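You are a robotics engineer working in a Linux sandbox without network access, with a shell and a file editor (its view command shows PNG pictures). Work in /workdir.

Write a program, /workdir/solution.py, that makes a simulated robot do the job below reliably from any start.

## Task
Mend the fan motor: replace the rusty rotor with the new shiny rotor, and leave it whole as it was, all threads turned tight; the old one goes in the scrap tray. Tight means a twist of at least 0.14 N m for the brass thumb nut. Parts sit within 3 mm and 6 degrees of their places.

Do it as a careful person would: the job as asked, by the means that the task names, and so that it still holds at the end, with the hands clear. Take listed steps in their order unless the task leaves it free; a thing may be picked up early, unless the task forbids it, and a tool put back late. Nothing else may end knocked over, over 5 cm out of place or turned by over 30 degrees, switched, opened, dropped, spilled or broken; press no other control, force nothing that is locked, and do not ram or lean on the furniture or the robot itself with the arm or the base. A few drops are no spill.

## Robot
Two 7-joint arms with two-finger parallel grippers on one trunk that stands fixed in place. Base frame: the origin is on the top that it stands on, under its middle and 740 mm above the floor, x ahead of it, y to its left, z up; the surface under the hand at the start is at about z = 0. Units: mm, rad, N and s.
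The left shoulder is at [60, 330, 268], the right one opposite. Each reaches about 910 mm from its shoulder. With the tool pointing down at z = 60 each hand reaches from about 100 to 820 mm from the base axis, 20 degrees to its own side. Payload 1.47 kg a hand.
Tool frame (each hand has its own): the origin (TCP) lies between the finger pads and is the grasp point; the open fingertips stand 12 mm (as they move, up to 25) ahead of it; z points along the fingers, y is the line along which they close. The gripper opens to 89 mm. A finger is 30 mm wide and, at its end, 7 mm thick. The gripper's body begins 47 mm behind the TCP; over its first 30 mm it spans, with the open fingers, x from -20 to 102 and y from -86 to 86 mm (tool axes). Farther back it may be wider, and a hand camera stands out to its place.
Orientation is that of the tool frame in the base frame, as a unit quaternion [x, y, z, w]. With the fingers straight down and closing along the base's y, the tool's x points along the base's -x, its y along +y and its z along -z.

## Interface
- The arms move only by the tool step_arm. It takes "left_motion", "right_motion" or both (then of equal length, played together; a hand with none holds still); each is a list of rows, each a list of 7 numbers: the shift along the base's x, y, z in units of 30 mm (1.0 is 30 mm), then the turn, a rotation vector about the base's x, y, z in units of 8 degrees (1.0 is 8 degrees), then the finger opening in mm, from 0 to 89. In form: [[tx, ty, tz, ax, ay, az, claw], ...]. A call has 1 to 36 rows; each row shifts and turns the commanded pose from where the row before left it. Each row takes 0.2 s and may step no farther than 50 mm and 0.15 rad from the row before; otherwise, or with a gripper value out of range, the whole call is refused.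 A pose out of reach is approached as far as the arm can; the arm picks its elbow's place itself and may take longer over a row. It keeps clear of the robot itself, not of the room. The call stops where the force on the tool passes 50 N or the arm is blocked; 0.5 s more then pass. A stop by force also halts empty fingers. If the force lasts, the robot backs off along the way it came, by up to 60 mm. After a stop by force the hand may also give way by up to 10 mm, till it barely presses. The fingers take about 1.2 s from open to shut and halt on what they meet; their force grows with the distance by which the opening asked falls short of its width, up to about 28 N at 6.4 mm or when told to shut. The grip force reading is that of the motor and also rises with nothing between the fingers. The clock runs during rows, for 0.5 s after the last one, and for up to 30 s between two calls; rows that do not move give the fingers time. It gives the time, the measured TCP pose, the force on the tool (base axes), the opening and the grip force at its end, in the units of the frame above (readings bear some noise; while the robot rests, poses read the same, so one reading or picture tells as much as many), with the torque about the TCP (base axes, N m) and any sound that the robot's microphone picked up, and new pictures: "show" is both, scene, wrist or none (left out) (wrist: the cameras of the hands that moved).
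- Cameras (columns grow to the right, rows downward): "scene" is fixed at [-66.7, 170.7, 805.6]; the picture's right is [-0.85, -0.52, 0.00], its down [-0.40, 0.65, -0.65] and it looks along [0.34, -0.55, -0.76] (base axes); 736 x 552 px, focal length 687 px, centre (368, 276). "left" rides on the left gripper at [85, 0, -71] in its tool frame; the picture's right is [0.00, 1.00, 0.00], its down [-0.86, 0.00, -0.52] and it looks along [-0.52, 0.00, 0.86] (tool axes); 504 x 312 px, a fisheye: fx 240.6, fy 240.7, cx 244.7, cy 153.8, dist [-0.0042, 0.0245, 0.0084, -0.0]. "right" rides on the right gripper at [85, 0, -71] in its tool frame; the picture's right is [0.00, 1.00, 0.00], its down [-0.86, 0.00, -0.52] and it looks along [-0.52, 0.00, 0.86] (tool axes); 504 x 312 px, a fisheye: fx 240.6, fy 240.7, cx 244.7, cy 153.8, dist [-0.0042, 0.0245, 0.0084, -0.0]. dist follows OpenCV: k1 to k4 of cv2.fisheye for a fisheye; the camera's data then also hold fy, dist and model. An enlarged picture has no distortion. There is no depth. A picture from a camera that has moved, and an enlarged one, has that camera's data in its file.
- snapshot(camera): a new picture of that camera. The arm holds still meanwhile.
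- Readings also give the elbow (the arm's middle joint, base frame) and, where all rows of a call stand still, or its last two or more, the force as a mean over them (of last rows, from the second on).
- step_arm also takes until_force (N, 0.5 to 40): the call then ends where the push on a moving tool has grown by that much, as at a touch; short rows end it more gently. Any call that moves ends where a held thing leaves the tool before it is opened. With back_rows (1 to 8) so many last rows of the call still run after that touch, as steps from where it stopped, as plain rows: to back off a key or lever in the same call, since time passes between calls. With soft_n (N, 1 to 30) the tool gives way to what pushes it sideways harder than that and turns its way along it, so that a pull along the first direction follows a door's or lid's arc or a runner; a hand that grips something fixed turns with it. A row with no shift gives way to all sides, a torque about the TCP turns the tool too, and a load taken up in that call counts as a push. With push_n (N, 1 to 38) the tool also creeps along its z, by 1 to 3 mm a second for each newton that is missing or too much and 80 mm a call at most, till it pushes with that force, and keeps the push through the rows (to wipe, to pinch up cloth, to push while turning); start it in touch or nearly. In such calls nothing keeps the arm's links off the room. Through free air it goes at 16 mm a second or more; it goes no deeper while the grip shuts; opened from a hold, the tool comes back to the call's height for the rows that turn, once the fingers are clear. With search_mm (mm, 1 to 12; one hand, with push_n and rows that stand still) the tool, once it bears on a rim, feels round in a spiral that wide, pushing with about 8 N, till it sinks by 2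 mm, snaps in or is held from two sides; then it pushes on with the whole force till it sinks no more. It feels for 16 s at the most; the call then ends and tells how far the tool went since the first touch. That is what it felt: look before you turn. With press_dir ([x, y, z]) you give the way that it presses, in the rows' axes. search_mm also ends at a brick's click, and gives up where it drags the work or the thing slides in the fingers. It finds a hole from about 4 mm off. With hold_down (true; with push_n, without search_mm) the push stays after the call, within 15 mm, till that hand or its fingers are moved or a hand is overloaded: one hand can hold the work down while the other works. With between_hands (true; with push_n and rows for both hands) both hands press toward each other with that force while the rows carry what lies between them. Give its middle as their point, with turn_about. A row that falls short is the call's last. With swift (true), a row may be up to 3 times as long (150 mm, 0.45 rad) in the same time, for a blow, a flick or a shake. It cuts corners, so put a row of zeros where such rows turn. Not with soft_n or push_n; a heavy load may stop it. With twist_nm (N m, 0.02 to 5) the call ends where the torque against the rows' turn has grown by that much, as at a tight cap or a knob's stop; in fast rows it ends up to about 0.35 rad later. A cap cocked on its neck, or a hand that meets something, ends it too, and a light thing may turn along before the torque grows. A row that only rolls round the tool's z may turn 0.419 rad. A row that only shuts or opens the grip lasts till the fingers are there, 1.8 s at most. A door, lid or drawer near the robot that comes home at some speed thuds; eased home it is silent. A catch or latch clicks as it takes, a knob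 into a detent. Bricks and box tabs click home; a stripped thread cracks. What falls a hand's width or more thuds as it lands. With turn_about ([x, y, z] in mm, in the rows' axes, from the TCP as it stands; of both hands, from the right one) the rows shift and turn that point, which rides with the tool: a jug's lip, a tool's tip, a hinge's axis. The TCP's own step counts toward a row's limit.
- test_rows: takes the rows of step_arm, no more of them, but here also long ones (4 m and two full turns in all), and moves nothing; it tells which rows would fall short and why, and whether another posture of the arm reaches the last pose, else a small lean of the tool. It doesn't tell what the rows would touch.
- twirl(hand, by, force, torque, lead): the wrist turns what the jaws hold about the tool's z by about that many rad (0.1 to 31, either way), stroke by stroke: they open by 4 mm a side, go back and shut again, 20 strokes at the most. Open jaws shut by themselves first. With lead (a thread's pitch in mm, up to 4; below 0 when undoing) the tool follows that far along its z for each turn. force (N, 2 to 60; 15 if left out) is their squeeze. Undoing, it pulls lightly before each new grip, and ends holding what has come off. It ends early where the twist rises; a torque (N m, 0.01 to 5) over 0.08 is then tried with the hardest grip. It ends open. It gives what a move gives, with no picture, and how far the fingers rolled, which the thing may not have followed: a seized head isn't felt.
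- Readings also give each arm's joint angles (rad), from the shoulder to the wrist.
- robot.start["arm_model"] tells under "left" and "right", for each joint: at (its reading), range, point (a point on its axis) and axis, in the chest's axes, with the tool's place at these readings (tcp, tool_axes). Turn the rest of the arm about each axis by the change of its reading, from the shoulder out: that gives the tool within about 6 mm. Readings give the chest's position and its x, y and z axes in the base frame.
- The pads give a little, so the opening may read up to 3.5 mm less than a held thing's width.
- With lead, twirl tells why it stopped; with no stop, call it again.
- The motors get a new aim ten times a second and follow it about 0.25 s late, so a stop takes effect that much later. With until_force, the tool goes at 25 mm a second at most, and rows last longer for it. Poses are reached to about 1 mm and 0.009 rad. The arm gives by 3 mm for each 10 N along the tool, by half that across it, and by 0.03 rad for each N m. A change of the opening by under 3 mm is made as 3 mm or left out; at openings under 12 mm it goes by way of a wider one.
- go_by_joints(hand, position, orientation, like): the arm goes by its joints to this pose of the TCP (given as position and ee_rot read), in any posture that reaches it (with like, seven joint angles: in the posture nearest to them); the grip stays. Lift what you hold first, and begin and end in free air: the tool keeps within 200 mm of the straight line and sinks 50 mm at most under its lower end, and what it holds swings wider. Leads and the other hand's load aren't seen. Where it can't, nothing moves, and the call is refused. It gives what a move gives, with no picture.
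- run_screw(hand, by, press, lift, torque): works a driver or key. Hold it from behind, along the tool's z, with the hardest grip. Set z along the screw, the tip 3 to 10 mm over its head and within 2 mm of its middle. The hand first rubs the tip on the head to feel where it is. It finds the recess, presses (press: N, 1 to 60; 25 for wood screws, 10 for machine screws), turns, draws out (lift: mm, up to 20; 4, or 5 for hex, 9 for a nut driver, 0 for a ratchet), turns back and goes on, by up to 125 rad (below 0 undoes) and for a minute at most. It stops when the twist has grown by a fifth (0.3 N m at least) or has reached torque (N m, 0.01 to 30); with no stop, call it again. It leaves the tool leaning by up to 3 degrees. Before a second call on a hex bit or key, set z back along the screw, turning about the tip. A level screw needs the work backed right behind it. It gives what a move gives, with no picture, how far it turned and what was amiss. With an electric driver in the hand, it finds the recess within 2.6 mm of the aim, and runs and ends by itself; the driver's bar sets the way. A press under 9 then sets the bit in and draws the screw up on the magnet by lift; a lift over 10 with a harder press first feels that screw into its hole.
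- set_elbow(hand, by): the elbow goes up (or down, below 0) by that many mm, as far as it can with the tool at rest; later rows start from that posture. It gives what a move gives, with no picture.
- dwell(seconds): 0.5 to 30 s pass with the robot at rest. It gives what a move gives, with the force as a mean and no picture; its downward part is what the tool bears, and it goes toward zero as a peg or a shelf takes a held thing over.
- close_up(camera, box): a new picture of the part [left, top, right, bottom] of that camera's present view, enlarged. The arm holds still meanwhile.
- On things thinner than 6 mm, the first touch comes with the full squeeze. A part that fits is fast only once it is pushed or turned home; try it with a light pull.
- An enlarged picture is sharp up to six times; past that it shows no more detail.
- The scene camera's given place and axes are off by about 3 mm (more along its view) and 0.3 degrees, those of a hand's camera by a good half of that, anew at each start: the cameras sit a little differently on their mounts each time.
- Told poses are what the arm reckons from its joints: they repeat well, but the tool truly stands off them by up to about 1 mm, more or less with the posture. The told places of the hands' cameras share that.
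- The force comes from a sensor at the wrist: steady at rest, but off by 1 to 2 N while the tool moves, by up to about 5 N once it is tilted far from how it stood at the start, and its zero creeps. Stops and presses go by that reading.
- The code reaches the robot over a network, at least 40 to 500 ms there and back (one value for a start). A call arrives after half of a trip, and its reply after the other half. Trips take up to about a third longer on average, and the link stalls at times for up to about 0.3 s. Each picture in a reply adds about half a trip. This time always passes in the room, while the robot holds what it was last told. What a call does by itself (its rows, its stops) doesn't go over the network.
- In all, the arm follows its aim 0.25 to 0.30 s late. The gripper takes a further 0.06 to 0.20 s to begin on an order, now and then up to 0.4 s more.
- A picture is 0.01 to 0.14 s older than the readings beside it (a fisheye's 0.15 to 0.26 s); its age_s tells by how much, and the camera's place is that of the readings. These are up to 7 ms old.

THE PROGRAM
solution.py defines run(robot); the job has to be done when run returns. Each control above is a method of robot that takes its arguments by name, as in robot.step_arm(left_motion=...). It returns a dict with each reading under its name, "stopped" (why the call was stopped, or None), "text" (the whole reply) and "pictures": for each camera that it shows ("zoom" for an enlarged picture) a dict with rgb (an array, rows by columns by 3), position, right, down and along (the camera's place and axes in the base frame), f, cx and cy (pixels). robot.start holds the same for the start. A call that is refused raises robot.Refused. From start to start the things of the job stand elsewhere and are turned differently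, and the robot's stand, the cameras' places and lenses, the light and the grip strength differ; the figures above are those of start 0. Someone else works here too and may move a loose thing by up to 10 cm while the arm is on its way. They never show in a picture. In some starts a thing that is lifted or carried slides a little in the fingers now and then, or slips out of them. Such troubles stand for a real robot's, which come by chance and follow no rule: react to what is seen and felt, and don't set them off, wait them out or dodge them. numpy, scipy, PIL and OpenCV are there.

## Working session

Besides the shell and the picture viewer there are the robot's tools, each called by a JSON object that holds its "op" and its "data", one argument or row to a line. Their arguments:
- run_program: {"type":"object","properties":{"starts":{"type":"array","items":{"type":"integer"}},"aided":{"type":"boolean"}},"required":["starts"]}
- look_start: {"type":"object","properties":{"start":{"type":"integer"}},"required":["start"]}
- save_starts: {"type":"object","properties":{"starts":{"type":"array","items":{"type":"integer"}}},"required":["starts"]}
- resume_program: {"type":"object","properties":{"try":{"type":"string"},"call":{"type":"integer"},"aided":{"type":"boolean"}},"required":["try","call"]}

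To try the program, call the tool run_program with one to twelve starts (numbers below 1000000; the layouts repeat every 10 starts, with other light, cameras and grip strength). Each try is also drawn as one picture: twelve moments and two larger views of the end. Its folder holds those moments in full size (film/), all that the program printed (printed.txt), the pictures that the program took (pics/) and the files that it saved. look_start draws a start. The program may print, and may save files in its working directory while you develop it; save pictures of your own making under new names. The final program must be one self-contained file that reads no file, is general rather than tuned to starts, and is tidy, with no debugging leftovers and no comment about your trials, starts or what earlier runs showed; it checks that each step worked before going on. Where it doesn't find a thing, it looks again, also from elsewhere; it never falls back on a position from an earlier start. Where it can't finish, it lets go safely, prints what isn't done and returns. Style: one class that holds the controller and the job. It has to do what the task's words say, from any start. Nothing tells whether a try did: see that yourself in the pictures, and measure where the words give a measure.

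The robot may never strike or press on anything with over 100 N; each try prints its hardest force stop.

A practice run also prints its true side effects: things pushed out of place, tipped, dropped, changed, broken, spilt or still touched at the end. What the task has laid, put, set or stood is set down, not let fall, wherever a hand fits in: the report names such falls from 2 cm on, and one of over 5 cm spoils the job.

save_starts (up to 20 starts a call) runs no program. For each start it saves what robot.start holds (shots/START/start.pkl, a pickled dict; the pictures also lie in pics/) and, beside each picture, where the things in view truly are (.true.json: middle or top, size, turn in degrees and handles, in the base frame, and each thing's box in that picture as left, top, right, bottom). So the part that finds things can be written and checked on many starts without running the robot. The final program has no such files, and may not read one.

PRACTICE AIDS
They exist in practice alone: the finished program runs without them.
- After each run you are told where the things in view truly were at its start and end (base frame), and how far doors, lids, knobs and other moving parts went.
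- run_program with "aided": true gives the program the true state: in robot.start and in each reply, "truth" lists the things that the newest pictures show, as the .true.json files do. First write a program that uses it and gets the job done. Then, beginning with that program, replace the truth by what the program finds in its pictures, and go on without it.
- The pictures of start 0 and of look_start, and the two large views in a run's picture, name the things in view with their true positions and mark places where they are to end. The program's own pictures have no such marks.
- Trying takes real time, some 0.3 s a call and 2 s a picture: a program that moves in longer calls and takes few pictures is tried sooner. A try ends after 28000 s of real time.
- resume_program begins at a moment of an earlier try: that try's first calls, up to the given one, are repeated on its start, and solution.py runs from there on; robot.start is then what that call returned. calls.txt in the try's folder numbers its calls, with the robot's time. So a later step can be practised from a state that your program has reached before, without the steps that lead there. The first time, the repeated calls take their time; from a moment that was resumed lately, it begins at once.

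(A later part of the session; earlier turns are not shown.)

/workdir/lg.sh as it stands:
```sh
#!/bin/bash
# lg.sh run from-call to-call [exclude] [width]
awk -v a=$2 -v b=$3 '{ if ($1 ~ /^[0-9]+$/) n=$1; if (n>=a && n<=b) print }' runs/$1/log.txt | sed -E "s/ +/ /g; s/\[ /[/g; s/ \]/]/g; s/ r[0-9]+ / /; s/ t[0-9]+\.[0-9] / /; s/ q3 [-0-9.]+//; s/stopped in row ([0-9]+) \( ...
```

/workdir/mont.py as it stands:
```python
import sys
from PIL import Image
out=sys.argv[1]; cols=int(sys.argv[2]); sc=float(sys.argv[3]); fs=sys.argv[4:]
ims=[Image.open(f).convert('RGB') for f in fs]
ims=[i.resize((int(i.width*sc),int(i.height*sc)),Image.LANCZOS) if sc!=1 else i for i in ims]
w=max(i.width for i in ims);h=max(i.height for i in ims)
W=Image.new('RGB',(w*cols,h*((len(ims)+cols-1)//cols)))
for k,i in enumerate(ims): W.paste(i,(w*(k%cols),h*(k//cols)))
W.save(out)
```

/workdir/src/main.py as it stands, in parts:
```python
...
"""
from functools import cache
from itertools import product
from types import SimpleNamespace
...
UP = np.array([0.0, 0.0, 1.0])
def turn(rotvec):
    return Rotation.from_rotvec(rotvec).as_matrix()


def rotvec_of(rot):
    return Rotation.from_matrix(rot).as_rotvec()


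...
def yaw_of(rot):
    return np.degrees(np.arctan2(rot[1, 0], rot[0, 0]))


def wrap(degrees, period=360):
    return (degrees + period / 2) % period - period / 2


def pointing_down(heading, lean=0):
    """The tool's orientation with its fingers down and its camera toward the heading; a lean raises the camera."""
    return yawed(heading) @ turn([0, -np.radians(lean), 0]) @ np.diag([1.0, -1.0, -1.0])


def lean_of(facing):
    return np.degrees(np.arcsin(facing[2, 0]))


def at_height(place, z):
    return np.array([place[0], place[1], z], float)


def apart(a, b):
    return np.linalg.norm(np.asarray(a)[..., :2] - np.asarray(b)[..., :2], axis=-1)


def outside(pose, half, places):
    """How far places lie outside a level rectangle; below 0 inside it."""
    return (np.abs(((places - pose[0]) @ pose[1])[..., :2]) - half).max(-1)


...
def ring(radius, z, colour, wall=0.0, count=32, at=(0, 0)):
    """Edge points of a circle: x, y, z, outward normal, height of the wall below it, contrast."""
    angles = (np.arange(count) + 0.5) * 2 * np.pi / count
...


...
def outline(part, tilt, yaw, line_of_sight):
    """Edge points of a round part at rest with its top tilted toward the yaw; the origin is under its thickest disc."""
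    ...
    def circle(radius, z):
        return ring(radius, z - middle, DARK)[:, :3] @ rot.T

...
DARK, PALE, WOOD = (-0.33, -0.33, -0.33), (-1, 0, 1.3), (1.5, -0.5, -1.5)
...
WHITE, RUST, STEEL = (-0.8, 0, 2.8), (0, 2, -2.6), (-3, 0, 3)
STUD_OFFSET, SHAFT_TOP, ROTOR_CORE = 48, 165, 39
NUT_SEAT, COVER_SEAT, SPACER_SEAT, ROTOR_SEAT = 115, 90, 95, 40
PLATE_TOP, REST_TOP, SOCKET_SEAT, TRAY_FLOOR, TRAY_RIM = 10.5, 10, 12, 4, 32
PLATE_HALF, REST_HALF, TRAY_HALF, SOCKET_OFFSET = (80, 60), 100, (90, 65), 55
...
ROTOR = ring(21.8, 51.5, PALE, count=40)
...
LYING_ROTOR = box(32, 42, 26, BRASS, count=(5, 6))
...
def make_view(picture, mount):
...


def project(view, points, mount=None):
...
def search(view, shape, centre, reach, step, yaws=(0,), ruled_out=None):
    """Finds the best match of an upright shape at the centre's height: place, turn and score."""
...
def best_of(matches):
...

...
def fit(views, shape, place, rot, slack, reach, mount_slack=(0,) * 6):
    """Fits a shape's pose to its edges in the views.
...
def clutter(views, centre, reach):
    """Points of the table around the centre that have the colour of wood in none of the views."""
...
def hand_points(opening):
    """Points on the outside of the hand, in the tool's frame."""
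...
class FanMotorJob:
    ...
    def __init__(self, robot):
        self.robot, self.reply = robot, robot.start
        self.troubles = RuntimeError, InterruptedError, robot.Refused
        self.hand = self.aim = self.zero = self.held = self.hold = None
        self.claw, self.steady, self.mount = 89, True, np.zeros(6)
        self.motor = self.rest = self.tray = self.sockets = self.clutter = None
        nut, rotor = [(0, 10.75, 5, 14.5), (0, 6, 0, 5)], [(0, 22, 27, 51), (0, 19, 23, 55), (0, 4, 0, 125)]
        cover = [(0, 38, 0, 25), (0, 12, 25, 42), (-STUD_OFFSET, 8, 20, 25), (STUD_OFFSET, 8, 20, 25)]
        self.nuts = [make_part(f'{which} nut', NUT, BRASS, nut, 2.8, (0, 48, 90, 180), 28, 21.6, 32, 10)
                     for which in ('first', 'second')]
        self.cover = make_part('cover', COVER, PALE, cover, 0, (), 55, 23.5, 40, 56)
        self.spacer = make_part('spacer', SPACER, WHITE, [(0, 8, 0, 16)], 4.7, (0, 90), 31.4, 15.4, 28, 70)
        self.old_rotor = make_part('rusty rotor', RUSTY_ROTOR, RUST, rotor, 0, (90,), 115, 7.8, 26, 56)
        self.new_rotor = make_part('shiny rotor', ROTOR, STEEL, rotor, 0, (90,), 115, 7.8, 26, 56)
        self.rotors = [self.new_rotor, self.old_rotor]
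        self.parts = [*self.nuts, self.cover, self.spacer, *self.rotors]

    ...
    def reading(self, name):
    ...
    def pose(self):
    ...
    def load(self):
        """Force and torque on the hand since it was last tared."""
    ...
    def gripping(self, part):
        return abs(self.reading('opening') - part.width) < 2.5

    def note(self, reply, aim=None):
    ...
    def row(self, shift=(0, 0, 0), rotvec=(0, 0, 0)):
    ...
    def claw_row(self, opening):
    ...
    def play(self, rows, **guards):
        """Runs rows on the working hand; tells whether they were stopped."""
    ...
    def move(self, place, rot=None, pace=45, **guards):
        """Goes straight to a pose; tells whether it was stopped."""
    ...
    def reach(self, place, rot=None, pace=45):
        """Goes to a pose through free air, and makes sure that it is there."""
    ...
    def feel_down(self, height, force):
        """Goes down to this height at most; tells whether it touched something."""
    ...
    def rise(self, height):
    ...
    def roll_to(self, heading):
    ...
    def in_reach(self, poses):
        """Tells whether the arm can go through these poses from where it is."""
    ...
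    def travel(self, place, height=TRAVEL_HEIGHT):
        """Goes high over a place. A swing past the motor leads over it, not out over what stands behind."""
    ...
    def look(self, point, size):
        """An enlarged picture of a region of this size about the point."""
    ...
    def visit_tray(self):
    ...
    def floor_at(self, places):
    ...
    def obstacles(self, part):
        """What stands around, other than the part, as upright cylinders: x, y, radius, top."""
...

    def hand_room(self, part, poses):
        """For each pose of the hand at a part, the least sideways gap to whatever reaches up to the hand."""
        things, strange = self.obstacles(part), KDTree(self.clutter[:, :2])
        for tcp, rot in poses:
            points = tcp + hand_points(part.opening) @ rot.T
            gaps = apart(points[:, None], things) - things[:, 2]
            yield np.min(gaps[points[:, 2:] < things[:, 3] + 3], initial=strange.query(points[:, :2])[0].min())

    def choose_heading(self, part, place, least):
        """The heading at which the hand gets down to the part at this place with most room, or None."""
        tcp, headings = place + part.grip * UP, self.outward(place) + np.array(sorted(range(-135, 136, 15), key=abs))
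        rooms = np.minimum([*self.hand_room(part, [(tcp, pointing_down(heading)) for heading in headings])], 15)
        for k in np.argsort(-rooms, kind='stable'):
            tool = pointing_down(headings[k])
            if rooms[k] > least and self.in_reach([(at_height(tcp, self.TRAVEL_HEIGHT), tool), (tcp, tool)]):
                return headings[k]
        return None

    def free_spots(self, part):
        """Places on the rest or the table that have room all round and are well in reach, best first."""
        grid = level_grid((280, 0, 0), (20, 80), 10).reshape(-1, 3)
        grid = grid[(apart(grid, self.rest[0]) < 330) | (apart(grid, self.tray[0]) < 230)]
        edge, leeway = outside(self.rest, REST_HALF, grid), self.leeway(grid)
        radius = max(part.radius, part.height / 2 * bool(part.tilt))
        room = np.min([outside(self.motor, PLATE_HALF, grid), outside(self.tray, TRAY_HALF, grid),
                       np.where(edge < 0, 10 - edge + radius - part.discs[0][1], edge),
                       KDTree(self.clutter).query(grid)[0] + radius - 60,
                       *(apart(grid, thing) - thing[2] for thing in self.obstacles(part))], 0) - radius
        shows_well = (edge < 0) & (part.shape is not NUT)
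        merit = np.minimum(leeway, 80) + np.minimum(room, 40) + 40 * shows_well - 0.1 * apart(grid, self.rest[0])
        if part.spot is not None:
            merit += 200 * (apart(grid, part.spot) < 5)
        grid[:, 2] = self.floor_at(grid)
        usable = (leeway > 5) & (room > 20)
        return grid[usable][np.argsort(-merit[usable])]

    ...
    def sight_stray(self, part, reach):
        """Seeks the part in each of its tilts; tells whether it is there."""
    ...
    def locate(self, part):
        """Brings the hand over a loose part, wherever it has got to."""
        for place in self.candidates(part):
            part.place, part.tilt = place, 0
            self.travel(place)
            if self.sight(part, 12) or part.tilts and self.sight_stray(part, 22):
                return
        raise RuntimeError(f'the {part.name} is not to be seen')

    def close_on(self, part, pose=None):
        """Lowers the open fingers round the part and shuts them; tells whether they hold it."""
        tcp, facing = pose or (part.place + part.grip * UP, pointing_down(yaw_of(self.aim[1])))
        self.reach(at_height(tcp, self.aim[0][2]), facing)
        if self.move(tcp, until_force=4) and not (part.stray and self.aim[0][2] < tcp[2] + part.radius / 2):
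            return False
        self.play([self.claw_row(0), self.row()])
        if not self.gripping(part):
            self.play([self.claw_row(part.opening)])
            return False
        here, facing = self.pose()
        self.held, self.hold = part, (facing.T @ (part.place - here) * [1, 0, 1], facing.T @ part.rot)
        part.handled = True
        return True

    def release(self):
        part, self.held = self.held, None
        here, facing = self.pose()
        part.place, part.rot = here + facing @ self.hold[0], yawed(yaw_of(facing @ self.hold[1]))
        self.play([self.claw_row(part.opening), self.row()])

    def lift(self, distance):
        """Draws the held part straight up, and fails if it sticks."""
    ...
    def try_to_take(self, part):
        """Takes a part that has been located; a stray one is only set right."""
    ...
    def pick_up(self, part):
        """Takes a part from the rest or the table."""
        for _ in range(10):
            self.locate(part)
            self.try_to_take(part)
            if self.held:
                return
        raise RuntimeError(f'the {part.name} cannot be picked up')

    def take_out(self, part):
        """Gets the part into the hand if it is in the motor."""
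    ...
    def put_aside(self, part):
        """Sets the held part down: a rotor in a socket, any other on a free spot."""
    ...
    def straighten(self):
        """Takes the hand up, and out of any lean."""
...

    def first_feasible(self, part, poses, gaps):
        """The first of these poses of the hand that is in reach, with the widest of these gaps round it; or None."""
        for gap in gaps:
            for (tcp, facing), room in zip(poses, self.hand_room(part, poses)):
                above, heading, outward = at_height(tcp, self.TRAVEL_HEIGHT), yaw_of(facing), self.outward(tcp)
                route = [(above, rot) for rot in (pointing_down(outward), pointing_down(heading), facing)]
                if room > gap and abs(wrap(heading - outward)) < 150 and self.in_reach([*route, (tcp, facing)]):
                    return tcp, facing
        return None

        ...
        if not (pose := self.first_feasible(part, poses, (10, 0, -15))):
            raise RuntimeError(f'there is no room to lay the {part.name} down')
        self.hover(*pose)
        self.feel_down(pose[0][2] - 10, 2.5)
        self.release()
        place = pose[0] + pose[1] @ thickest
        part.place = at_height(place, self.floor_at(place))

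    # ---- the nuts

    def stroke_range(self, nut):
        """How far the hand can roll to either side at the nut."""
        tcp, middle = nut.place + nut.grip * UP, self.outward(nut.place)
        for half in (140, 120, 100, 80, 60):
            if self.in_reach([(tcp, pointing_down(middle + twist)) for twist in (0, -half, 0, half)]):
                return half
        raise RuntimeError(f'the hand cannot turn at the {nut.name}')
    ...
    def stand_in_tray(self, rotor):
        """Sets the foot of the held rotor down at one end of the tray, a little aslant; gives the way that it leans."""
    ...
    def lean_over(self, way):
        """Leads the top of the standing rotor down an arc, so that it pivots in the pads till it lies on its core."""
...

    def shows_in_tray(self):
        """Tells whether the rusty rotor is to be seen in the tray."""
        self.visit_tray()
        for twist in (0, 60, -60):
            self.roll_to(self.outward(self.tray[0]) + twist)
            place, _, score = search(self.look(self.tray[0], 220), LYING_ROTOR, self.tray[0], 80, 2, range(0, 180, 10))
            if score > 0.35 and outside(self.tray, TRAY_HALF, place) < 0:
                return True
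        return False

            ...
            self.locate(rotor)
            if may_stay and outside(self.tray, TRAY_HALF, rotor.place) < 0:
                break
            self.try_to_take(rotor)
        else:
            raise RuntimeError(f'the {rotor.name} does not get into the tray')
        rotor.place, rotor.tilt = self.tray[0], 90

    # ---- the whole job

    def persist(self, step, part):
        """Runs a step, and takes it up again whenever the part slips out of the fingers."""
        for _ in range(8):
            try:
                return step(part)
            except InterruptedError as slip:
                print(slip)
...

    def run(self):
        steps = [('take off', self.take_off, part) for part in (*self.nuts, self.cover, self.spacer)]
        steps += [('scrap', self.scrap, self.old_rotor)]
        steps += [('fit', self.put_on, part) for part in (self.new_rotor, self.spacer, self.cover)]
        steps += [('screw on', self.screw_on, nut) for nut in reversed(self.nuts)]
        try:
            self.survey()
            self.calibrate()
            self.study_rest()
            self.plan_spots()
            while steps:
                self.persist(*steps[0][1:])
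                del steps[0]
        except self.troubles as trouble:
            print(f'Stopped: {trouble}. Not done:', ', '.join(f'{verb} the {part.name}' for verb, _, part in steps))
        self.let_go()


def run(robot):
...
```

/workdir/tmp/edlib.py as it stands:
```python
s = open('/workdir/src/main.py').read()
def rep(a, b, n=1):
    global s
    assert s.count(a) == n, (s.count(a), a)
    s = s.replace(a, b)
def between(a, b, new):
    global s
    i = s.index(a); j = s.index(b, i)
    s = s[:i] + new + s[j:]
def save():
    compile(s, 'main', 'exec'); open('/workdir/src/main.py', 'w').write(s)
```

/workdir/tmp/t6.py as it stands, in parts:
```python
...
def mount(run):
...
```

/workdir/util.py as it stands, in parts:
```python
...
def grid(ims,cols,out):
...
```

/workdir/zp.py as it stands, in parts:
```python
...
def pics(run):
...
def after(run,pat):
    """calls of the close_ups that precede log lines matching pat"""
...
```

```bash
cd /workdir && X='fit|close_up|== sight|-> search|-> sight|== stray|== hover|== locate|go_b|step[0-9]+ .* 2[78][0-9]\.'; ./lg.sh 027_start70 152 200 "$X" 190 | head -24; echo ...; ./lg.sh 027_start70 326 370 "$X" 190 | head -18;  echo; echo =====79; ./lg.sh 028_start79 142 175 "$X" 170 | head -30; echo ...; ./lg.sh 028_start79 340 372 "$X" 150 | grep -v ' T shiny.*,2[0-9][0-9],' | tail -22
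```

```text
 T rusty rotor (272,-420,229,172,12)
 153 step6 [269.3 -408.3 150.] yaw-80.8/tilt12.1 F [0.3 -0.3 -2.8] T [0.11 0.03 -0.01] op 7.7 28.3 
 T rusty rotor (270,-418,99,172,12)
#### DROP rusty rotor
== recover rusty rotor
 154 step2 [269.8 -408.9 149.9] yaw-80.8/tilt12.1 F [0.3 -0.5 0.2] T [0.11 0.04 -0.01] op 25.9 0.0 
 T fan motor body (207,-288,63,-92,0)
 T rusty rotor (254,-368,22,-175,90)
== scrap rusty rotor
== take_out rusty rotor
 -> best ([257.82 -391.09 0.] yaw0.0 0.95 90 94.69) {90: 0.95}
== try_to_take rusty rotor
== rescue_rotor rusty rotor
 161 test every row is in reach
 -> stray_grip => ([254.31 -348.23 27.4] yaw-85.3)
 165 step5 [253.7 -347.7 73.] yaw-85.4/tilt0.3 F [-0.6 -0.2 -0.1] T [0.04 -0.1 0.] op 25.9 0.0 uf8 
== close_on rusty rotor ([254.31 -348.23 27.4] yaw-85.3)
 166 step1 [253.7 -347.8 73.2] yaw-85.4/tilt0.3 F [-0.5 -0.1 0.] T [0.02 -0.08 0.] op 25.9 0.0 
 167 step1 [254.7 -348.7 69.9] yaw-85.4/tilt0.3 F [0.3 -0.1 0.2] T [0.01 0. 0.] op 25.9 0.0 uf4 TOUCH1
 -> close_on => False
 -> best ([255.91 -389.18 0.] yaw0.0 0.90 90 94.84) {90: 0.9}
== try_to_take rusty rotor
== rescue_rotor rusty rotor
 174 test every row is in reach
...
 T shiny rotor (259,-171,228,157,0)
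 T shiny rotor (267,-164,228,156,11)
 328 step6 [259.7 -170.1 150.1] yaw38.7/tilt12.2 F [-0.7 0.7 -3.] T [-0.12 -0.07 -0.02] op 7.7 27.7 
 T shiny rotor (267,-165,99,156,12)
#### DROP shiny rotor
== recover shiny rotor
 329 step2 [259.8 -169.9 150.1] yaw38.7/tilt12.2 F [-0.9 0.6 -0.4] T [-0.11 -0.14 -0.01] op 25.9 0.0 
 T shiny rotor (186,-181,22,-53,90)
 T motor parts rest (215,-33,15,-88,0)
 T shiny rotor (201,-200,22,127,90)
== put_on shiny rotor
== pick_up shiny rotor
 -> best ([271.18 -150.97 0.] yaw0.0 0.41 90 208.28) {90: 0.41}
== visit_rest
 -> best ([271.18 -154.8 0.] yaw0.0 0.42 90 208.28) {90: 0.42}
 -> best ([217.2 -188.19 0.] yaw0.0 0.74 90 217.67) {90: 0.74}
== try_to_take shiny rotor
== rescue_rotor shiny rotor

=====79
 T rusty rotor (201,-170,226,-126,1)
#### DROP rusty rotor
== recover rusty rotor
 T rusty rotor (133,-116,31,-128,80)
 T scrap tray (168,-185,16,-90,0)
 T rusty rotor (131,-119,31,-128,81)
== scrap rusty rotor
== take_out rusty rotor
 -> best ([179.36 -164.26 4.] yaw0.0 0.30 90 56.88) {90: 0.3}
== visit_rest
 -> best ([181.28 -160.44 4.] yaw0.0 0.29 90 204.08) {90: 0.29}
 -> best ([105.99 -178.82 4.] yaw0.0 0.56 90 270.62) {90: 0.56}
 -> best ([148.64 -129.56 4.] yaw0.0 0.56 90 144.44) {90: 0.56}
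== try_to_take rusty rotor
== choose_heading rusty rotor [153.27 -126.07 4.] 15
== choose_heading rusty rotor [153.27 -126.07 4.] 6
 172 test every row is in reach
 -> choose_heading => -78.44
 173 step2 [154.4 -126. 197.3] yaw-78.5/tilt0.2 F [0. 0.2 -0.3] T [-0.01 -0.02 0.] op 25.9 0.0 
 174 step1 [153.9 -124.7 168.6] yaw-78.6/tilt0.3 F [-0.1 0.1 -0.1] T [0. -0.06 0.] op 25.9 0.1 uf5 
...
 353 step2 [157. 166.5 27.9] yaw176.2/tilt0.3 F [0. 0.3 -0.1] T [-0.03 -0.04 -0.01] op 25.9 0.0 uf4 
 354 step2 [156.9 166.7 27.9] yaw176.2/tilt0.3 F [-0.2 0.6 0.2] T [-0.01 -0.03 0.02] op 7.0 28.4 
 T shiny rotor (192,165,22,-94,90)
 -> close_on => True
== lay_down shiny rotor 0.00 23.50
 355 step1 [156.6 167.1 53.5] yaw176.1/tilt0.1 F [-0.1 0.1 -3.1] T [0. 0.12 -0.01] op 7.0 28.1 uf9 
 T shiny rotor (192,165,47,-93,90)
== let_go
== put_aside shiny rotor
== visit_rest
== insert shiny rotor [275.91 248.27 12.] (-3 15)
 363 step4 [328.9 228.1 112.3] yaw-20.7/tilt0.5 F [-0.3 0. -3.] T [-0.03 -0.24 0.01] op 7.0 27.6 
 364 step20 [329. 228.4 57.9] yaw-20.7/tilt0.4 F [-0.1 0.1 -2.8] T [-0.05 -0.19 -0.01] op 7.0 27.9 uf4 TOUCH16
 365 step2 [328.7 227.9 52.7] yaw-21.4/tilt1.6 F [-0.7 -1.3 0.5] T [-0.04 -0.03 0.07] op 7.0 29.1 {'push_n': 4, 'search_mm': 3} the left tool went sin
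 T motor parts rest (225,304,15,-92,0)
 366 step1 [328.4 228.4 52.6] yaw-20.5/tilt1.6 F [-0.2 0.9 -0.6] T [0.02 -0.07 -0.04] op 7.0 27.2 
 367 step5 [327.9 228.6 52.4] yaw-20.5/tilt1.3 F [-0.3 0.2 -2.8] T [-0.07 -0.23 0.01] op 7.0 27.8 uf4 TOUCH2
== release
 368 step2 [328.6 228.2 52.5] yaw-20.4/tilt1.3 F [0. 0.3 -0.2] T [-0.03 -0.02 0.] op 25.6 0.0 
 369 step8 [328.7 228.7 198.1] yaw-20.4/tilt1.3 F [-0.1 -0.1 -0.5] T [0.02 -0.06 0.01] op 25.6 0.0 
 -> insert => True
 370 step2 [328.6 228.7 197.7] yaw-20.4/tilt1.4 F [-0.2 0.1 -0.7] T [0. -0.06 0.01] op 39.7 0.0 
```

```bash
cd /workdir && for d in runs/01[2-8]_*; do grep -B3 -h 'held thing left' $d/log.txt 2>/dev/null | awk -v d=$d '/held thing left/{print d, $0}' | sed -E 's/ +/ /g' | cut -c1-95; done; for d in runs/01[7-8]_*; do ./ev.sh ${d#runs/} | grep -o -E '^[0-9]+_start[0-9]+|[0-9]+:SLIP [a-z ]+' | tr '\n' ' '; done
```

```text
runs/012_start30 333 step15 t614.4 r865 [ 211.5 -239.5 149.1] yaw117.7/tilt0.6 F [-0.4 0.8 1.5]
runs/015_start45 57 go_b t116.3 r187 [169.9 43.8 280. ] yaw73.3/tilt0.3 F [-0.5 -0.3 -0.1] T [ 
runs/015_start48 107 step2 t219.9 r339 [ 231.2 -303.2 182.4] yaw8.9/tilt0.1 F [-0.1 0.2 -3.2] T
runs/015_start49 113 step2 t248.9 r379 [225.8 44.1 175.5] yaw-60.1/tilt0.2 F [ 0.3 0.2 -0.1] T 
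runs/017_start64 236 step4 t492.1 r1204 [282.9 330.1 249.1] yaw134.7/tilt0.2 F [ 0.5 0.2 -0.2] 
runs/017_start64 297 step1 t579.6 r1370 [279.8 578.2 79.3] yaw48.4/tilt0.1 F [ 0.4 0.1 -0.2] T 
runs/017_start67 89 step4 t205.2 r560 [ 215.1 -368.4 278.9] yaw126.0/tilt0.4 F [-0.3 0.3 -0.8] 
runs/017_start67 158 step16 t322.9 r826 [160.3 -29.1 65.5] yaw-18.3/tilt0.2 F [ 0. 0.2 -0.4] T 
runs/018_start64 203 step1 t364.5 r727 [160.4 609.5 55.7] yaw70.3/tilt0.2 F [0.2 0.6 0.1] T [-0
017_start41 017_start45 017_start48 017_start49 017_start60 017_start61 017_start62 017_start63 017_start64 236:SLIP shiny rotor  297:SLIP cover  017_start66 017_start67 89:SLIP second nut  158:SLIP spacer  017_start69 018_start41 018_start45 018_start61 018_start63 018_start64 203:SLIP spacer  018_start67 018_start70 018_start72 018_start75 018_start76 018_start78 018_start79 
```

```bash
cd /workdir && ./lg.sh 028_start79 155 171 'fit|== |step|go_b' 110; python mont.py tmp/m.png 3 0.7 $(python - <<'E'
from zp import *
P=pics('028_start79'); A=[n for n,l in after('028_start79',r'-> best .*0\.56')][:2]
print(*[P[n] for n in A], pics('027_start70')[after('027_start70',r'-> best .*0\.95')[0][0]])
E
)
```

```text
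 156 close_up [203, 49, 287, 133]
 -> search arr40 [200.4 -170. 4.] 12 => ([192.4 -177.2 4.] yaw67.5 0.16)
 -> sight => False
 157 close_up [155, 0, 335, 180]
 -> best ([181.28 -160.44 4.] yaw0.0 0.29 90 204.08) {90: 0.29}
 -> sight_stray => False
 160 close_up [124, 0, 367, 243]
 -> search arr48 [200.4 -170. 5.] 130 => ([107.9 -175. 5.] yaw-88.0 0.65)
 163 close_up [203, 48, 287, 132]
 -> search arr40 [107.9 -175. 4.] 12 => ([114.3 -171. 4.] yaw-88.0 0.27)
 -> sight => False
 164 close_up [155, 0, 335, 180]
 -> best ([105.99 -178.82 4.] yaw0.0 0.56 90 270.62) {90: 0.56}
 -> sight_stray => False
 -> search arr48 [200.4 -170. 5.] 130 => ([142.9 -120. 5.] yaw148.0 0.61)
 167 close_up [203, 49, 287, 133]
 -> search arr40 [142.9 -120. 4.] 12 => ([150.1 -126.4 4.] yaw148.0 0.43)
 -> sight => False
 168 close_up [155, 0, 335, 180]
 -> best ([148.64 -129.56 4.] yaw0.0 0.56 90 144.44) {90: 0.56}
 -> sight_stray => False
 -> search arr48 [200.4 -170. 5.] 130 => ([150.4 -130. 5.] yaw144.0 0.59)
 171 close_up [203, 49, 287, 133]
 -> search arr40 [150.4 -130. 4.] 12 => ([153.6 -126.8 4.] yaw144.0 0.47)
 -> sight => True
```

View /workdir/tmp/m.png

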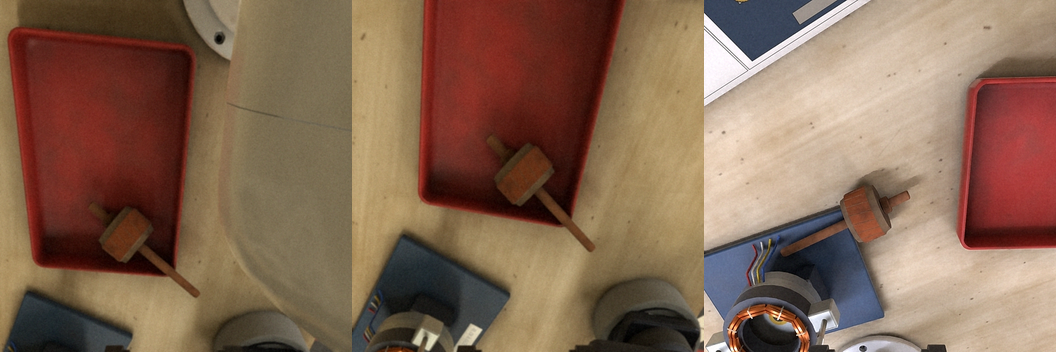

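```bash
cd /workdir && grep -h -A3 '== sight .* rotor' runs/01[578]_*/log.txt runs/02[345]*/log.txt | grep 'search arr40' | awk '{print $NF}' | tr -d ')' | sort -n | awk '{printf "%s ", $1}' | tr ' ' '\n' | uniq -c | awk '{printf "%s:%s ", $2, $1}'; echo; cd tmp && cat > e24.py <<'E'
from edlib import *
rep("rotor, 0, (90,), 115", "rotor, 0, (90, 80, 70), 115", 2)
rep('''        return abs(self.reading('opening') - part.width) < 2.5
''', '''        return min(abs(self.reading('opening') - width) for width in (part.width, 2 * part.radius)) < 2.5
''')
rep('''    def hand_room(self, part, poses):
        """For each pose of the hand at a part, the least sideways gap to whatever reaches up to the hand."""
        things, strange = self.obstacles(part), KDTree(self.clutter[:, :2])
        for tcp, rot in poses:
            points = tcp + hand_points(part.opening) @ rot.T
''', '''    def hand_room(self, part, grips):
        """For each grip (place, turn, opening) at a part, the least gap to whatever reaches up to the hand."""
        things, strange = self.obstacles(part), KDTree(self.clutter[:, :2])
        for tcp, rot, opening in grips:
            points = tcp + hand_points(opening) @ rot.T
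''')
rep('''        rooms = np.minimum([*self.hand_room(part, [(tcp, pointing_down(heading)) for heading in headings])], 15)
''', '''        grips = [(tcp, pointing_down(heading), part.opening) for heading in headings]
        rooms = np.minimum([*self.hand_room(part, grips)], 15)
''')
rep('''        """Brings the hand over a loose part, wherever it has got to."""''', '''        """Brings the hand over a loose part, wherever it has got to; tells whether it was found."""''')
rep('''self.sight_stray(part, 22):
                return
        raise RuntimeError(f'the {part.name} is not to be seen')
''', '''self.sight_stray(part, 22):
                return True
        return False
''')
rep('''            self.locate(part)
            self.try_to_take(part)
''', '''            if not self.locate(part):
                raise RuntimeError(f'the {part.name} is not to be seen')
            self.try_to_take(part)
''')
between('    def close_on(self', '        here, facing = self.pose()\n        self.held, self.hold', '''    def close_on(self, part, grip=None):
        """Lowers the open fingers round the part and shuts them; tells whether they hold it."""
        tcp, facing, opening = grip or (part.place + part.grip * UP, pointing_down(yaw_of(self.aim[1])), part.opening)
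        self.claw = opening
        self.reach(at_height(tcp, self.aim[0][2]), facing)
        if self.move(tcp, until_force=4) and not (grip and self.aim[0][2] < tcp[2] + part.radius / 2):
            self.blocked.append((tcp, facing))
            return False
        self.play([self.claw_row(0), self.row()])
        if not self.gripping(part):
            self.play([self.claw_row(opening)])
            return False
''')
rep('''        self.play([self.claw_row(part.opening), self.row()])

    def lift(''', '''        self.play([self.claw_row(float(self.reading('opening')) + part.opening - part.width), self.row()])

    def lift(''')
between('    def first_feasible(self', '    # ---- the nuts', '''    def first_feasible(self, part, grips, gaps):
        """The first of these grips that is in reach and untried, with the widest of these gaps round it; or None."""
        grips = [grip for grip in grips if not any(
            apart(grip[0], tcp) < 8 and angle_between(grip[1], facing) < 20 for tcp, facing in self.blocked)]
        for gap in gaps:
            for (tcp, facing, opening), room in zip(grips, self.hand_room(part, grips)):
                above, heading, outward = at_height(tcp, self.TRAVEL_HEIGHT), yaw_of(facing), self.outward(tcp)
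                route = [(above, rot) for rot in (pointing_down(outward), pointing_down(heading), facing)]
                if room > gap and abs(wrap(heading - outward)) < 150 and self.in_reach([*route, (tcp, facing)]):
                    return tcp, facing, opening
        return None

    def hover(self, tcp, facing, opening):
        """Brings the hand from above to a little over a grip."""
        self.claw = 0 if self.held else opening
        self.travel(tcp)
        self.roll_to(yaw_of(facing))
        self.reach(self.aim[0], facing)
        self.move(tcp + 45 * UP, until_force=8)

    def stray_grip(self, part, ways=None):
        """A grip across a stray part, down to the floor, or None; a way is a lean, a place along it and a twist."""
        twists = (0, 180) if part.tilt % 180 else sorted(range(-135, 136, 15), key=abs)
        axis, grips = part.rot @ turn([0, np.radians(part.tilt), 0]) @ UP, []
        for lean, along, twist in ways or product((0, -25), (0, 50) if part in self.rotors else (0,), twists):
            facing, x = pointing_down(yaw_of(part.rot) + twist, lean), 4 if lean else -7
            ahead = self.FINGERS + (part.radius - 2 + (15 - x) * facing[2, 0]) / facing[2, 2]
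            grips.append((part.place + part.radius * UP + along * axis - facing @ (x, 0, ahead), facing,
                          part.opening if along else max(part.opening, 2.7 * part.radius)))
        return self.first_feasible(part, grips, (6, 0, -8, -22))

    def rescue(self, part):
        """Brings a stray nut or spacer a step nearer to standing upright in the open."""
        grip = self.stray_grip(part)
        for _ in range(3 if grip else 0):
            self.hover(*grip)
            if not (grip := self.sight_stray(part, 8) and self.stray_grip(part)):
                break
            facing = grip[1]
            if not part.tilt and lean_of(facing) > -1 and part.place[2] in (0, REST_TOP):
                part.stray = False
                break
            if angle_between(facing, self.aim[1]) < 23 and self.close_on(part, grip):
                top_rises = part is self.spacer or part.tilt == 180 or facing[:, 0] @ part.rot[:, 0] > 0
                self.lay_down(part, min(lean_of(facing) + part.tilt * top_rises, 66))
                break
            self.straighten()
        self.straighten()

    def rescue_rotor(self, rotor):
        """Lays a stray rotor down level; from there the shiny one is taken by its shaft and stood on its foot."""
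        level = rotor is self.new_rotor and rotor.spot is not None and apart(rotor.place, rotor.spot) < 20
        raising = level and self.stray_grip(rotor, [(-25, 50, 0)])
        if not (grip := raising or self.stray_grip(rotor)):
            return
        self.hover(*grip)
        if self.close_on(rotor, grip) and raising:
            rotor.tilt, rotor.spot = 0, None
            self.lay_down(rotor, 65, rotor.radius - ROTOR_CORE)
            rotor.stray = False
        elif self.held:
            self.lay_down(rotor, lean_of(grip[1]), rotor.height / 2 - ROTOR_CORE)
            rotor.spot = rotor.place
        self.straighten()

    def lay_down(self, part, lean, along=0):
        """Lets the held part down with the hand leaned: the rusty rotor in the tray, any other on a free spot.

        The point that lies this far along the part from its thickest disc comes over the spot.
        """
        thickest = self.hold[0] + part.radius * self.hold[1][:, 2]
        point, opening = thickest + along * self.hold[1][:, 0], int(self.reading('opening')) + 15
        self.lift(25)
        self.straighten()
        if part is self.old_rotor:
            self.visit_tray()
            plans = [(self.tray[0], pointing_down(yaw_of(self.tray[1]) + flip, lean)) for flip in (0, 180)]
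        else:
            plans = [(spot, pointing_down(self.outward(spot) + side * twist, lean))
                     for spot, twist, side in product(self.free_spots(part)[::5], (90, 110, 70, 130, 50), (1, -1))]
        grips = [(spot + part.radius * UP - facing @ point, facing, opening) for spot, facing in plans]
        if not (grip := self.first_feasible(part, grips, (10, 0, -15))):
            raise RuntimeError(f'there is no room to lay the {part.name} down')
        self.hover(*grip)
        self.feel_down(grip[0][2] - 10, 2.5)
        self.release()
        place = grip[0] + grip[1] @ thickest
        part.place = at_height(place, self.floor_at(place))

''')
rep('''def lean_of(facing):''', '''def angle_between(a, b):
    return np.degrees(np.linalg.norm(rotvec_of(a @ b.T)))


def lean_of(facing):''')
rep("self.claw, self.steady, self.mount = 89, True, np.zeros(6)", "self.claw, self.steady, self.mount, self.blocked = 89, True, np.zeros(6), []")
rep("radius = max(part.radius, part.height / 2 * bool(part.tilt))", "radius = max(part.radius, part.height / 2 - 15 if part.tilt else 0)")
between('    def shows_in_tray(self', '    # ---- the whole job', '''    def shows_in_tray(self, rotor):
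        """Tells whether the rusty rotor is to be seen in the tray."""
        self.visit_tray()
        for twist in (0, 60, -60):
            self.roll_to(self.outward(self.tray[0]) + twist)
            place, _, score = search(self.look(self.tray[0], 220), LYING_ROTOR, self.tray[0], 80, 2, range(0, 180, 10))
            if score > 0.35 and outside(self.tray, TRAY_HALF, place) < 0:
                rotor.place, rotor.tilt = place, 90
                return True
        return False

    def scrap(self, rotor):
        """Lays the rotor in the tray, from the motor or from wherever it has fallen."""
        rotor.seat = self.new_rotor.seat = at_height(self.cover.seat[0], ROTOR_SEAT), np.eye(3)
        self.take_out(rotor)
        for _ in range(6):
            if not self.held:
                if not self.locate(rotor):
                    break
                if rotor.spot is not None and outside(self.tray, TRAY_HALF, rotor.place) < 0:
                    return
                self.try_to_take(rotor)
            if self.held:
                self.visit_tray()
                self.lean_over(self.stand_in_tray(rotor))
                self.release()
                self.move(at_height(self.aim[0], 200), pace=25)
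                rotor.spot = rotor.place = at_height(self.tray[0], TRAY_FLOOR)
            if rotor.spot is not None and self.shows_in_tray(rotor):
                return
        if not self.shows_in_tray(rotor):
            raise RuntimeError(f'the {rotor.name} does not get into the tray')

''')
between('''        try:
            if self.held:
                self.put_aside(self.held)''', '    def run(self):', '''        with suppress(*self.troubles):
            if self.held and not self.held.stray:
                self.put_aside(self.held)
        with suppress(*self.troubles):
            if self.held:
                self.feel_down(self.FINGERS + 2, 3)
                self.release()
        self.held = None
        self.play([self.claw_row(max(self.claw, self.cover.opening)), self.row()])
        self.rise(self.TRAVEL_HEIGHT)

''')
rep("from functools import cache\n", "from contextlib import suppress\nfrom functools import cache\n")
save()
E
python e24.py && cd .. && awk 'length>120' src/main.py
```

```text
0.11:1 0.12:1 0.13:2 0.28:2 0.29:3 0.30:4 0.31:1 0.32:1 0.35:1 0.36:1 0.45:1 0.49:1 0.51:1 0.55:1 0.57:1 0.58:1 0.60:3 0.61:4 0.62:4 0.63:1 0.64:2 0.65:2 0.66:1 0.67:2 0.68:1 0.69:2 0.70:3 0.71:1 0.72:1 0.74:1 0.75:2 0.78:1 0.84:1 0.85:1 0.89:6 0.90:2 0.91:14 0.92:21 0.93:18 0.94:13 0.95:7 
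```

```bash
cd /workdir && for r in 12 5; do echo "reach $r:"; for d in runs/01[578]_*; do grep -h -A5 "== sight .* rotor $r" $d/log.txt | grep -E 'search arr40|-> fit' | awk -v d=${d#runs/} '{printf "%s%s ", (NR==1? d":" : ""), $NF}' | tr -d ')'; done; echo; done
```

```text
reach 12:
015_start40:0.92 0.68 015_start42:0.95 0.53 015_start43:0.89 0.72 015_start44:0.94 0.57 015_start46:0.95 0.95 015_start47:0.94 0.72 017_start41:0.95 0.55 017_start45:0.95 0.65 0.94 0.95 0.94 0.62 0.94 0.60 0.94 0.62 0.94 0.70 017_start48:0.89 0.60 017_start49:0.91 0.50 017_start60:0.92 0.80 017_start61:0.95 0.65 017_start62:0.92 0.60 017_start63:0.91 0.62 017_start64:0.91 0.57 0.93 0.93 0.92 0.55 017_start66:0.93 0.95 017_start67:0.92 0.75 017_start69:0.90 0.60 0.92 0.93 018_start41:0.93 0.55 018_start45:0.92 0.68 018_start61:0.89 0.57 018_start63:0.91 0.62 018_start64:0.91 0.57 018_start67:0.92 0.68 018_start70:0.91 0.82 018_start72:0.95 0.65 018_start75:0.89 0.60 018_start76:0.93 0.70 018_start78:0.92 0.75 018_start79:0.89 0.50 
reach 5:
015_start40:0.92 0.93 015_start42:0.93 0.65 015_start43:0.91 0.85 015_start44:0.93 0.90 015_start46:0.91 0.90 015_start47:0.93 0.93 017_start41:0.93 0.90 017_start45:0.94 0.93 0.94 0.60 0.95 0.42 0.91 0.42 0.92 0.45 0.93 0.47 017_start48:0.91 0.93 017_start49:0.89 0.57 017_start60:0.93 0.93 017_start61:0.93 0.93 017_start62:0.92 0.82 017_start63:0.91 0.93 017_start64:0.91 0.93 0.92 0.50 0.91 0.93 017_start66:0.93 0.93 017_start67:0.93 0.93 017_start69:0.92 0.55 0.94 0.93 018_start41:0.92 0.90 018_start45:0.94 0.88 018_start61:0.92 0.93 018_start63:0.92 0.93 018_start64:0.92 0.90 018_start67:0.93 0.93 018_start70:0.94 0.95 018_start72:0.90 0.80 018_start75:0.93 0.75 018_start76:0.93 0.85 018_start78:0.92 0.93 018_start79:0.85 0.62 
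```

```bash
cd /workdir && cat > tmp/sc.py <<'E'
import glob,re,sys,collections
D=collections.defaultdict(list)
for d in sorted(sum((glob.glob('runs/'+p) for p in sys.argv[1:]),[])):
    cur=None;n=0
    try: L=open(d+'/log.txt')
    except OSError: continue
    for l in L:
        w=l.split()
        if not w: continue
        if w[0].isdigit(): n=w[0]
        if w[:2]==['==','sight']: cur=(w[-2] if w[-2]!='rotor' else w[-3],w[-1]); v=[]
        elif cur and w[0]=='->' and w[1] in('search','fit'): v.append(float(w[-1].strip(')')))
        elif cur and w[:2]==['->','sight']: D[cur].append((v[0],v[1],d[5:].replace('_start','/')+':'+n)); cur=None
for k,v in sorted(D.items()):
    v.sort(key=lambda e:e[0]+e[1])
    print(k,len(v),' '.join('%.2f,%.2f@%s'%e for e in v if 0.65<e[0]+e[1]<1.35)[:700])
E
python tmp/sc.py '01[78]_*' '02[1-8]_*'
```

```text
('cover', '12') 28 
('cover', '4') 50 0.58,0.63@018/41:244 0.58,0.66@018/61:239 0.60,0.65@017/41:236 0.61,0.64@017/66:238 0.62,0.65@017/61:104 0.62,0.65@018/61:109 0.62,0.66@017/61:240 0.62,0.66@018/41:114 0.61,0.67@018/63:247 0.62,0.67@017/41:107 0.61,0.68@017/63:107 0.64,0.68@018/63:109 0.67,0.66@017/60:106
('cover', '5') 26 
('cover', '6') 12 0.55,0.51@018/61:234 0.56,0.51@018/41:239 0.58,0.60@018/63:242 0.64,0.58@018/72:249 0.65,0.66@018/79:226
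('nut', '12') 48 0.59,0.52@017/49:370
('nut', '4') 93 
('nut', '5') 46 0.51,0.60@017/41:304 0.53,0.60@018/61:314 0.53,0.62@017/41:246 0.51,0.64@018/41:307
('nut', '6') 22 
('rusty', '12') 56 0.36,0.30@028/79:234 0.31,0.35@028/79:268 0.45,0.23@028/79:211 0.36,0.33@028/79:196 0.35,0.35@028/79:204 0.45,0.28@024/70:169 0.41,0.33@028/79:296 0.43,0.38@028/79:281 0.43,0.40@028/79:167 0.55,0.30@027/70:159 0.52,0.35@027/70:208 0.42,0.45@028/79:189 0.54,0.33@027/70:231 0.59,0.30@022/70:214 0.47,0.42@028/79:260 0.56,0.33@027/70:172 0.57,0.33@027/70:300 0.48,0.42@028/79:215 0.45,0.45@028/79:264 0.41,0.50@028/79:180 0.56,0.35@022/70:175 0.47,0.47@028/79:171 0.57,0.38@024/70:192 0.66,0.30@022/70:240 0.62,0.35@022/70:279 0.40,0.57@028/79:238 0.56,0.42@027/70:185 0.58,0.40@027/70:254 0.59,0.40@027/70:277 0.67,0.33@022/70:253 0.66,0.38@022/70:201 0.69,0.35@022/70:292 0.67,0.38@022/70:227 0.66,0.
('rusty', '5') 2 0.41,0.60@028/79:176 0.49,0.53@025/41:176
('shiny', '12') 100 0.29,0.38@025/41:302 0.30,0.38@025/41:470 0.60,0.38@022/70:438 0.59,0.40@022/70:451 0.59,0.40@022/70:477 0.60,0.40@022/70:425 0.59,0.42@022/70:412 0.59,0.42@022/70:490 0.61,0.42@022/70:464 0.60,0.55@024/70:290 0.61,0.55@024/70:355 0.60,0.57@024/70:303 0.60,0.57@024/70:329 0.63,0.55@024/70:381 0.62,0.62@024/70:316 0.61,0.65@024/70:368 0.61,0.65@024/70:394 0.67,0.65@024/70:277 0.64,0.68@024/70:342
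('shiny', '5') 50 0.51,0.72@024/70:282 0.55,0.68@024/70:321 0.61,0.65@024/70:308 0.65,0.62@024/70:373 0.62,0.68@024/70:334 0.66,0.65@024/70:386 0.62,0.70@024/70:295 0.91,0.42@017/45:306 0.58,0.75@024/70:347
('spacer', '12') 39 0.39,0.28@018/64:220 0.68,0.44@018/64:217 0.72,0.56@017/64:265 0.72,0.58@018/64:194 0.73,0.61@021/64:283
('spacer', '4') 24 
('spacer', '5') 29 0.70,0.53@017/64:270 0.70,0.53@021/64:214 0.62,0.64@017/41:197 0.68,0.58@017/63:198 0.70,0.56@018/64:199 0.69,0.58@018/63:207 0.74,0.56@018/45:204 0.72,0.61@017/69:268 0.72,0.61@021/64:288
```

```bash
cd /workdir && head -12 tmp/t8.py; cat > tmp/t12.py <<'E'
from t8 import *
import glob
def events(run,pat):
    out=[];cur=None;n=None
    for l in open(f'runs/{run}/log.txt'):
        if re.match(r'\s*\d+ close_up',l): n=int(l.split()[0])
        if l.startswith('== sight '): cur=re.search(pat,l) and int(l.split()[-1])
        if cur and '-> search' in l:
            out.append((n,np.array(re.findall(r'\[(.*?)\]',l)[0].split(),float),cur)); cur=None
    return out
if __name__=='__main__':
    V={'now':ROTOR,'wall':ring(21.8,51.5,PALE,wall=24,count=40),'r21.3':ring(21.3,51.5,PALE,count=40),'w21.5':ring(21.5,51,PALE,wall=24,count=40)}
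    R={k:[] for k in V}; ims=[]
    for d in sorted(glob.glob('runs/018_*'))+['runs/017_start45','runs/017_start49']:
        run=d[5:]; P=pics(run); M=mount(run)
        for n,p,reach in events(run,'shiny')[:6]:
            v=make_view(load(P[n]),M)
            for k,sh in V.items():
                pl,rot,sc=search(v,sh,p,reach,0.8); pl2,_,_,share=fit([v],sh,pl,rot,(2,2,0,0,0,0),2)
                R[k].append((reach,sc,share,*pl[:2],*pl2[:2]))
                if k=='now' and share<0.52 and len(ims)<4:
                    im=v.cam['rgb'].copy()
                    for u in project(v,pl2+sh[:,:3]): cv2.circle(im,tuple(u.astype(int).tolist()),2,(0,255,0),-1)
                    ims.append(cv2.resize(im,None,fx=.7,fy=.7))
    for k,r in R.items():
        r=np.array(r); a,b=r[0::2],r[1::2]
        print(k,'far',a[:,1:3].min(0),a[:,1:3].mean(0),'near',b[:,1:3].min(0),b[:,1:3].mean(0),'far-near search',apart(a[:,3:5],b[:,3:5]).mean().round(2),'fit',apart(a[:,5:],b[:,5:]).mean().round(2))
    grid(ims,4,'tmp/m.png')
E
python tmp/t12.py
```

```text
import sys,os; sys.path[:0]=['.','src','tmp']
from t6 import *
J=FanMotorJob(SimpleNamespace(start=None,Refused=None))
def dr(v,sh,p):
    im=v.cam['rgb'].copy()
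    for u in project(v,p+sh[:,:3]): cv2.circle(im,tuple(((u-.5)*16).astype(int).tolist()),16,(0,255,0),-1,cv2.LINE_AA,4)
    return im
if __name__=='__main__':
  run='020_start70'; P=pics(run); ims=[]
  for n,part,p in ((173,J.old_rotor,(310,-453,0)),(611,J.new_rotor,(330,-171,0)),(771,J.new_rotor,(330,-171,0))):
    v=make_view(load(P[n]),mount('018_start70')); p=np.array(p,float)
    b=best_of((*search(v,outline(part,90,y,p-v.eye),p,12,2),y) for y in range(0,360,3))
now far [0.89 0.5 ] [0.92 0.65] near [0.85 0.45] [0.92 0.81] far-near search 0.86 fit 0.86
wall far [0.72 0.55] [0.78 0.73] near [0.53 0.35] [0.8 0.6] far-near search 0.59 fit 0.52
r21.3 far [0.71 0.35] [0.81 0.44] near [0.73 0.4 ] [0.86 0.5 ] far-near search 0.84 fit 1.1
w21.5 far [0.68 0.5 ] [0.74 0.56] near [0.64 0.42] [0.79 0.68] far-near search 0.62 fit 0.58
```

View /workdir/tmp/m.png

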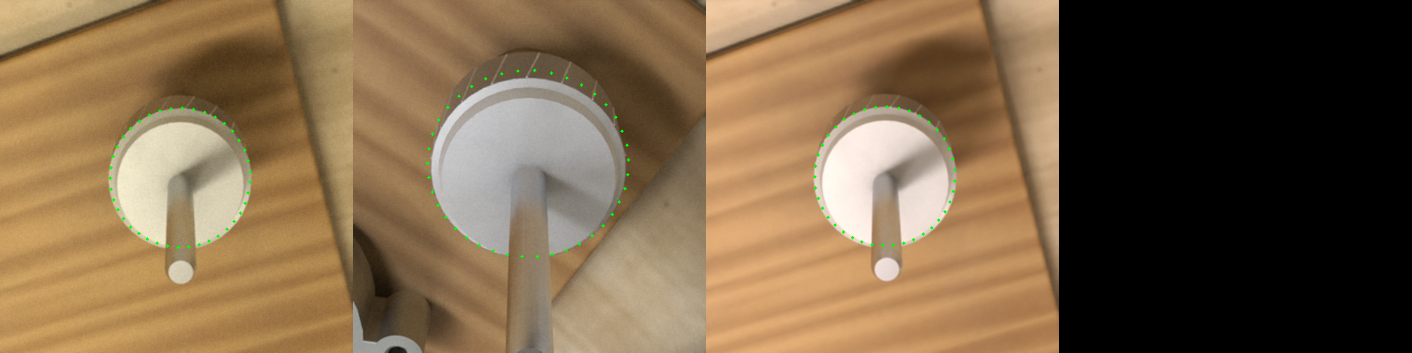

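```bash
cd /workdir && cat > tmp/t13.py <<'E'
from t12 import *
sh=ring(21.8,51.5,RUST,wall=24,count=40)
for run,m in (('025_start41','018_start41'),('022_start70','018_start70'),('027_start70','018_start70'),('028_start79','018_start79')):
    P=pics(run); M=mount(m); o=[]
    for n,p,reach in events(run,'rusty')[:14]:
        v=make_view(load(P[n]),M)
        pl,rot,sc=search(v,sh,p,reach,0.8); pl2,_,_,share=fit([v],sh,pl,rot,(2,2,0,0,0,0),2)
        o.append('%.2f,%.2f'%(sc,share)+(str(pl2[:2]) if run[2]=='5' else ''))
    print(run,*o)
import time
run='028_start79'; v=make_view(load(pics(run)[168]),mount('018_start79')); p=np.array([142.9,-120,4]); t=time.time()
for tilt in (90,80,70): print(tilt,best_of((*search(v,outline(J.old_rotor,tilt,y,p-v.eye),p,22,1.9),y) for y in np.arange(0,360,3.2))[::2],time.time()-t)
E
python tmp/t13.py; ./lg.sh 025_start41 155 178 | grep 'T rusty' | tail -2
```

```text
025_start41 0.91,0.95[ 271.06 -219.17] 0.85,0.60[ 270.86 -218.43]
022_start70 0.30,0.12 0.30,0.17 0.44,0.30 0.44,0.20 0.43,0.35 0.44,0.28 0.47,0.33 0.50,0.25 0.50,0.38 0.44,0.33 0.48,0.25 0.48,0.25
027_start70 0.43,0.30 0.47,0.30 0.49,0.23 0.44,0.20 0.47,0.28 0.49,0.30 0.45,0.30 0.45,0.25
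028_start79 0.19,0.12 0.15,0.17 0.24,0.25 0.43,0.53 0.53,0.42 0.44,0.57 0.38,0.53 0.44,0.53 0.31,0.23 0.34,0.28 0.36,0.42 0.41,0.30 0.45,0.40 0.32,0.25
90 (array([ 144.8, -129.5,    4. ]), 0.5733214020729065) 0.4118056297302246
80 (array([ 148.6, -121.9,    4. ]), 0.5503570437431335) 0.7965052127838135
70 (array([ 146.7, -121.9,    4. ]), 0.5414800643920898) 1.2414796352386475
 T rusty rotor (270,-219,225,-128,0)
 T rusty rotor (271,-219,63,-125,0)
```

```bash
cd /workdir && cat > tmp/t14.py <<'E'
from t12 import *
run='028_start79'; v=make_view(load(pics(run)[168]),mount('018_start79')); p=np.array([149.3,-133.3,4])
o=outline(J.old_rotor,80,142,p-v.eye); print(search(v,o,p,4,1.9)[::2])
a=dr(v,o,p)[150:400,150:400]
L=np.log(v.rgb)@RUST; L=cv2.GaussianBlur(L,(0,0),1)[150:400,150:400]
print(v.rgb[250,250],v.rgb[200,280],v.rgb[325,318],v.rgb[300,360])
L=np.uint8(np.clip((L+3.5)/4*255,0,255))
grid([cv2.resize(x,None,fx=1.5,fy=1.5) for x in (a,np.dstack([L]*3))],2,'tmp/m.png')
E
python tmp/t14.py
```

```text
(array([ 153.1, -137.1,    4. ]), 0.46831071376800537)
[113.  60.  32.] [81. 33. 21.] [116.  76.  45.] [166. 142. 102.]
```

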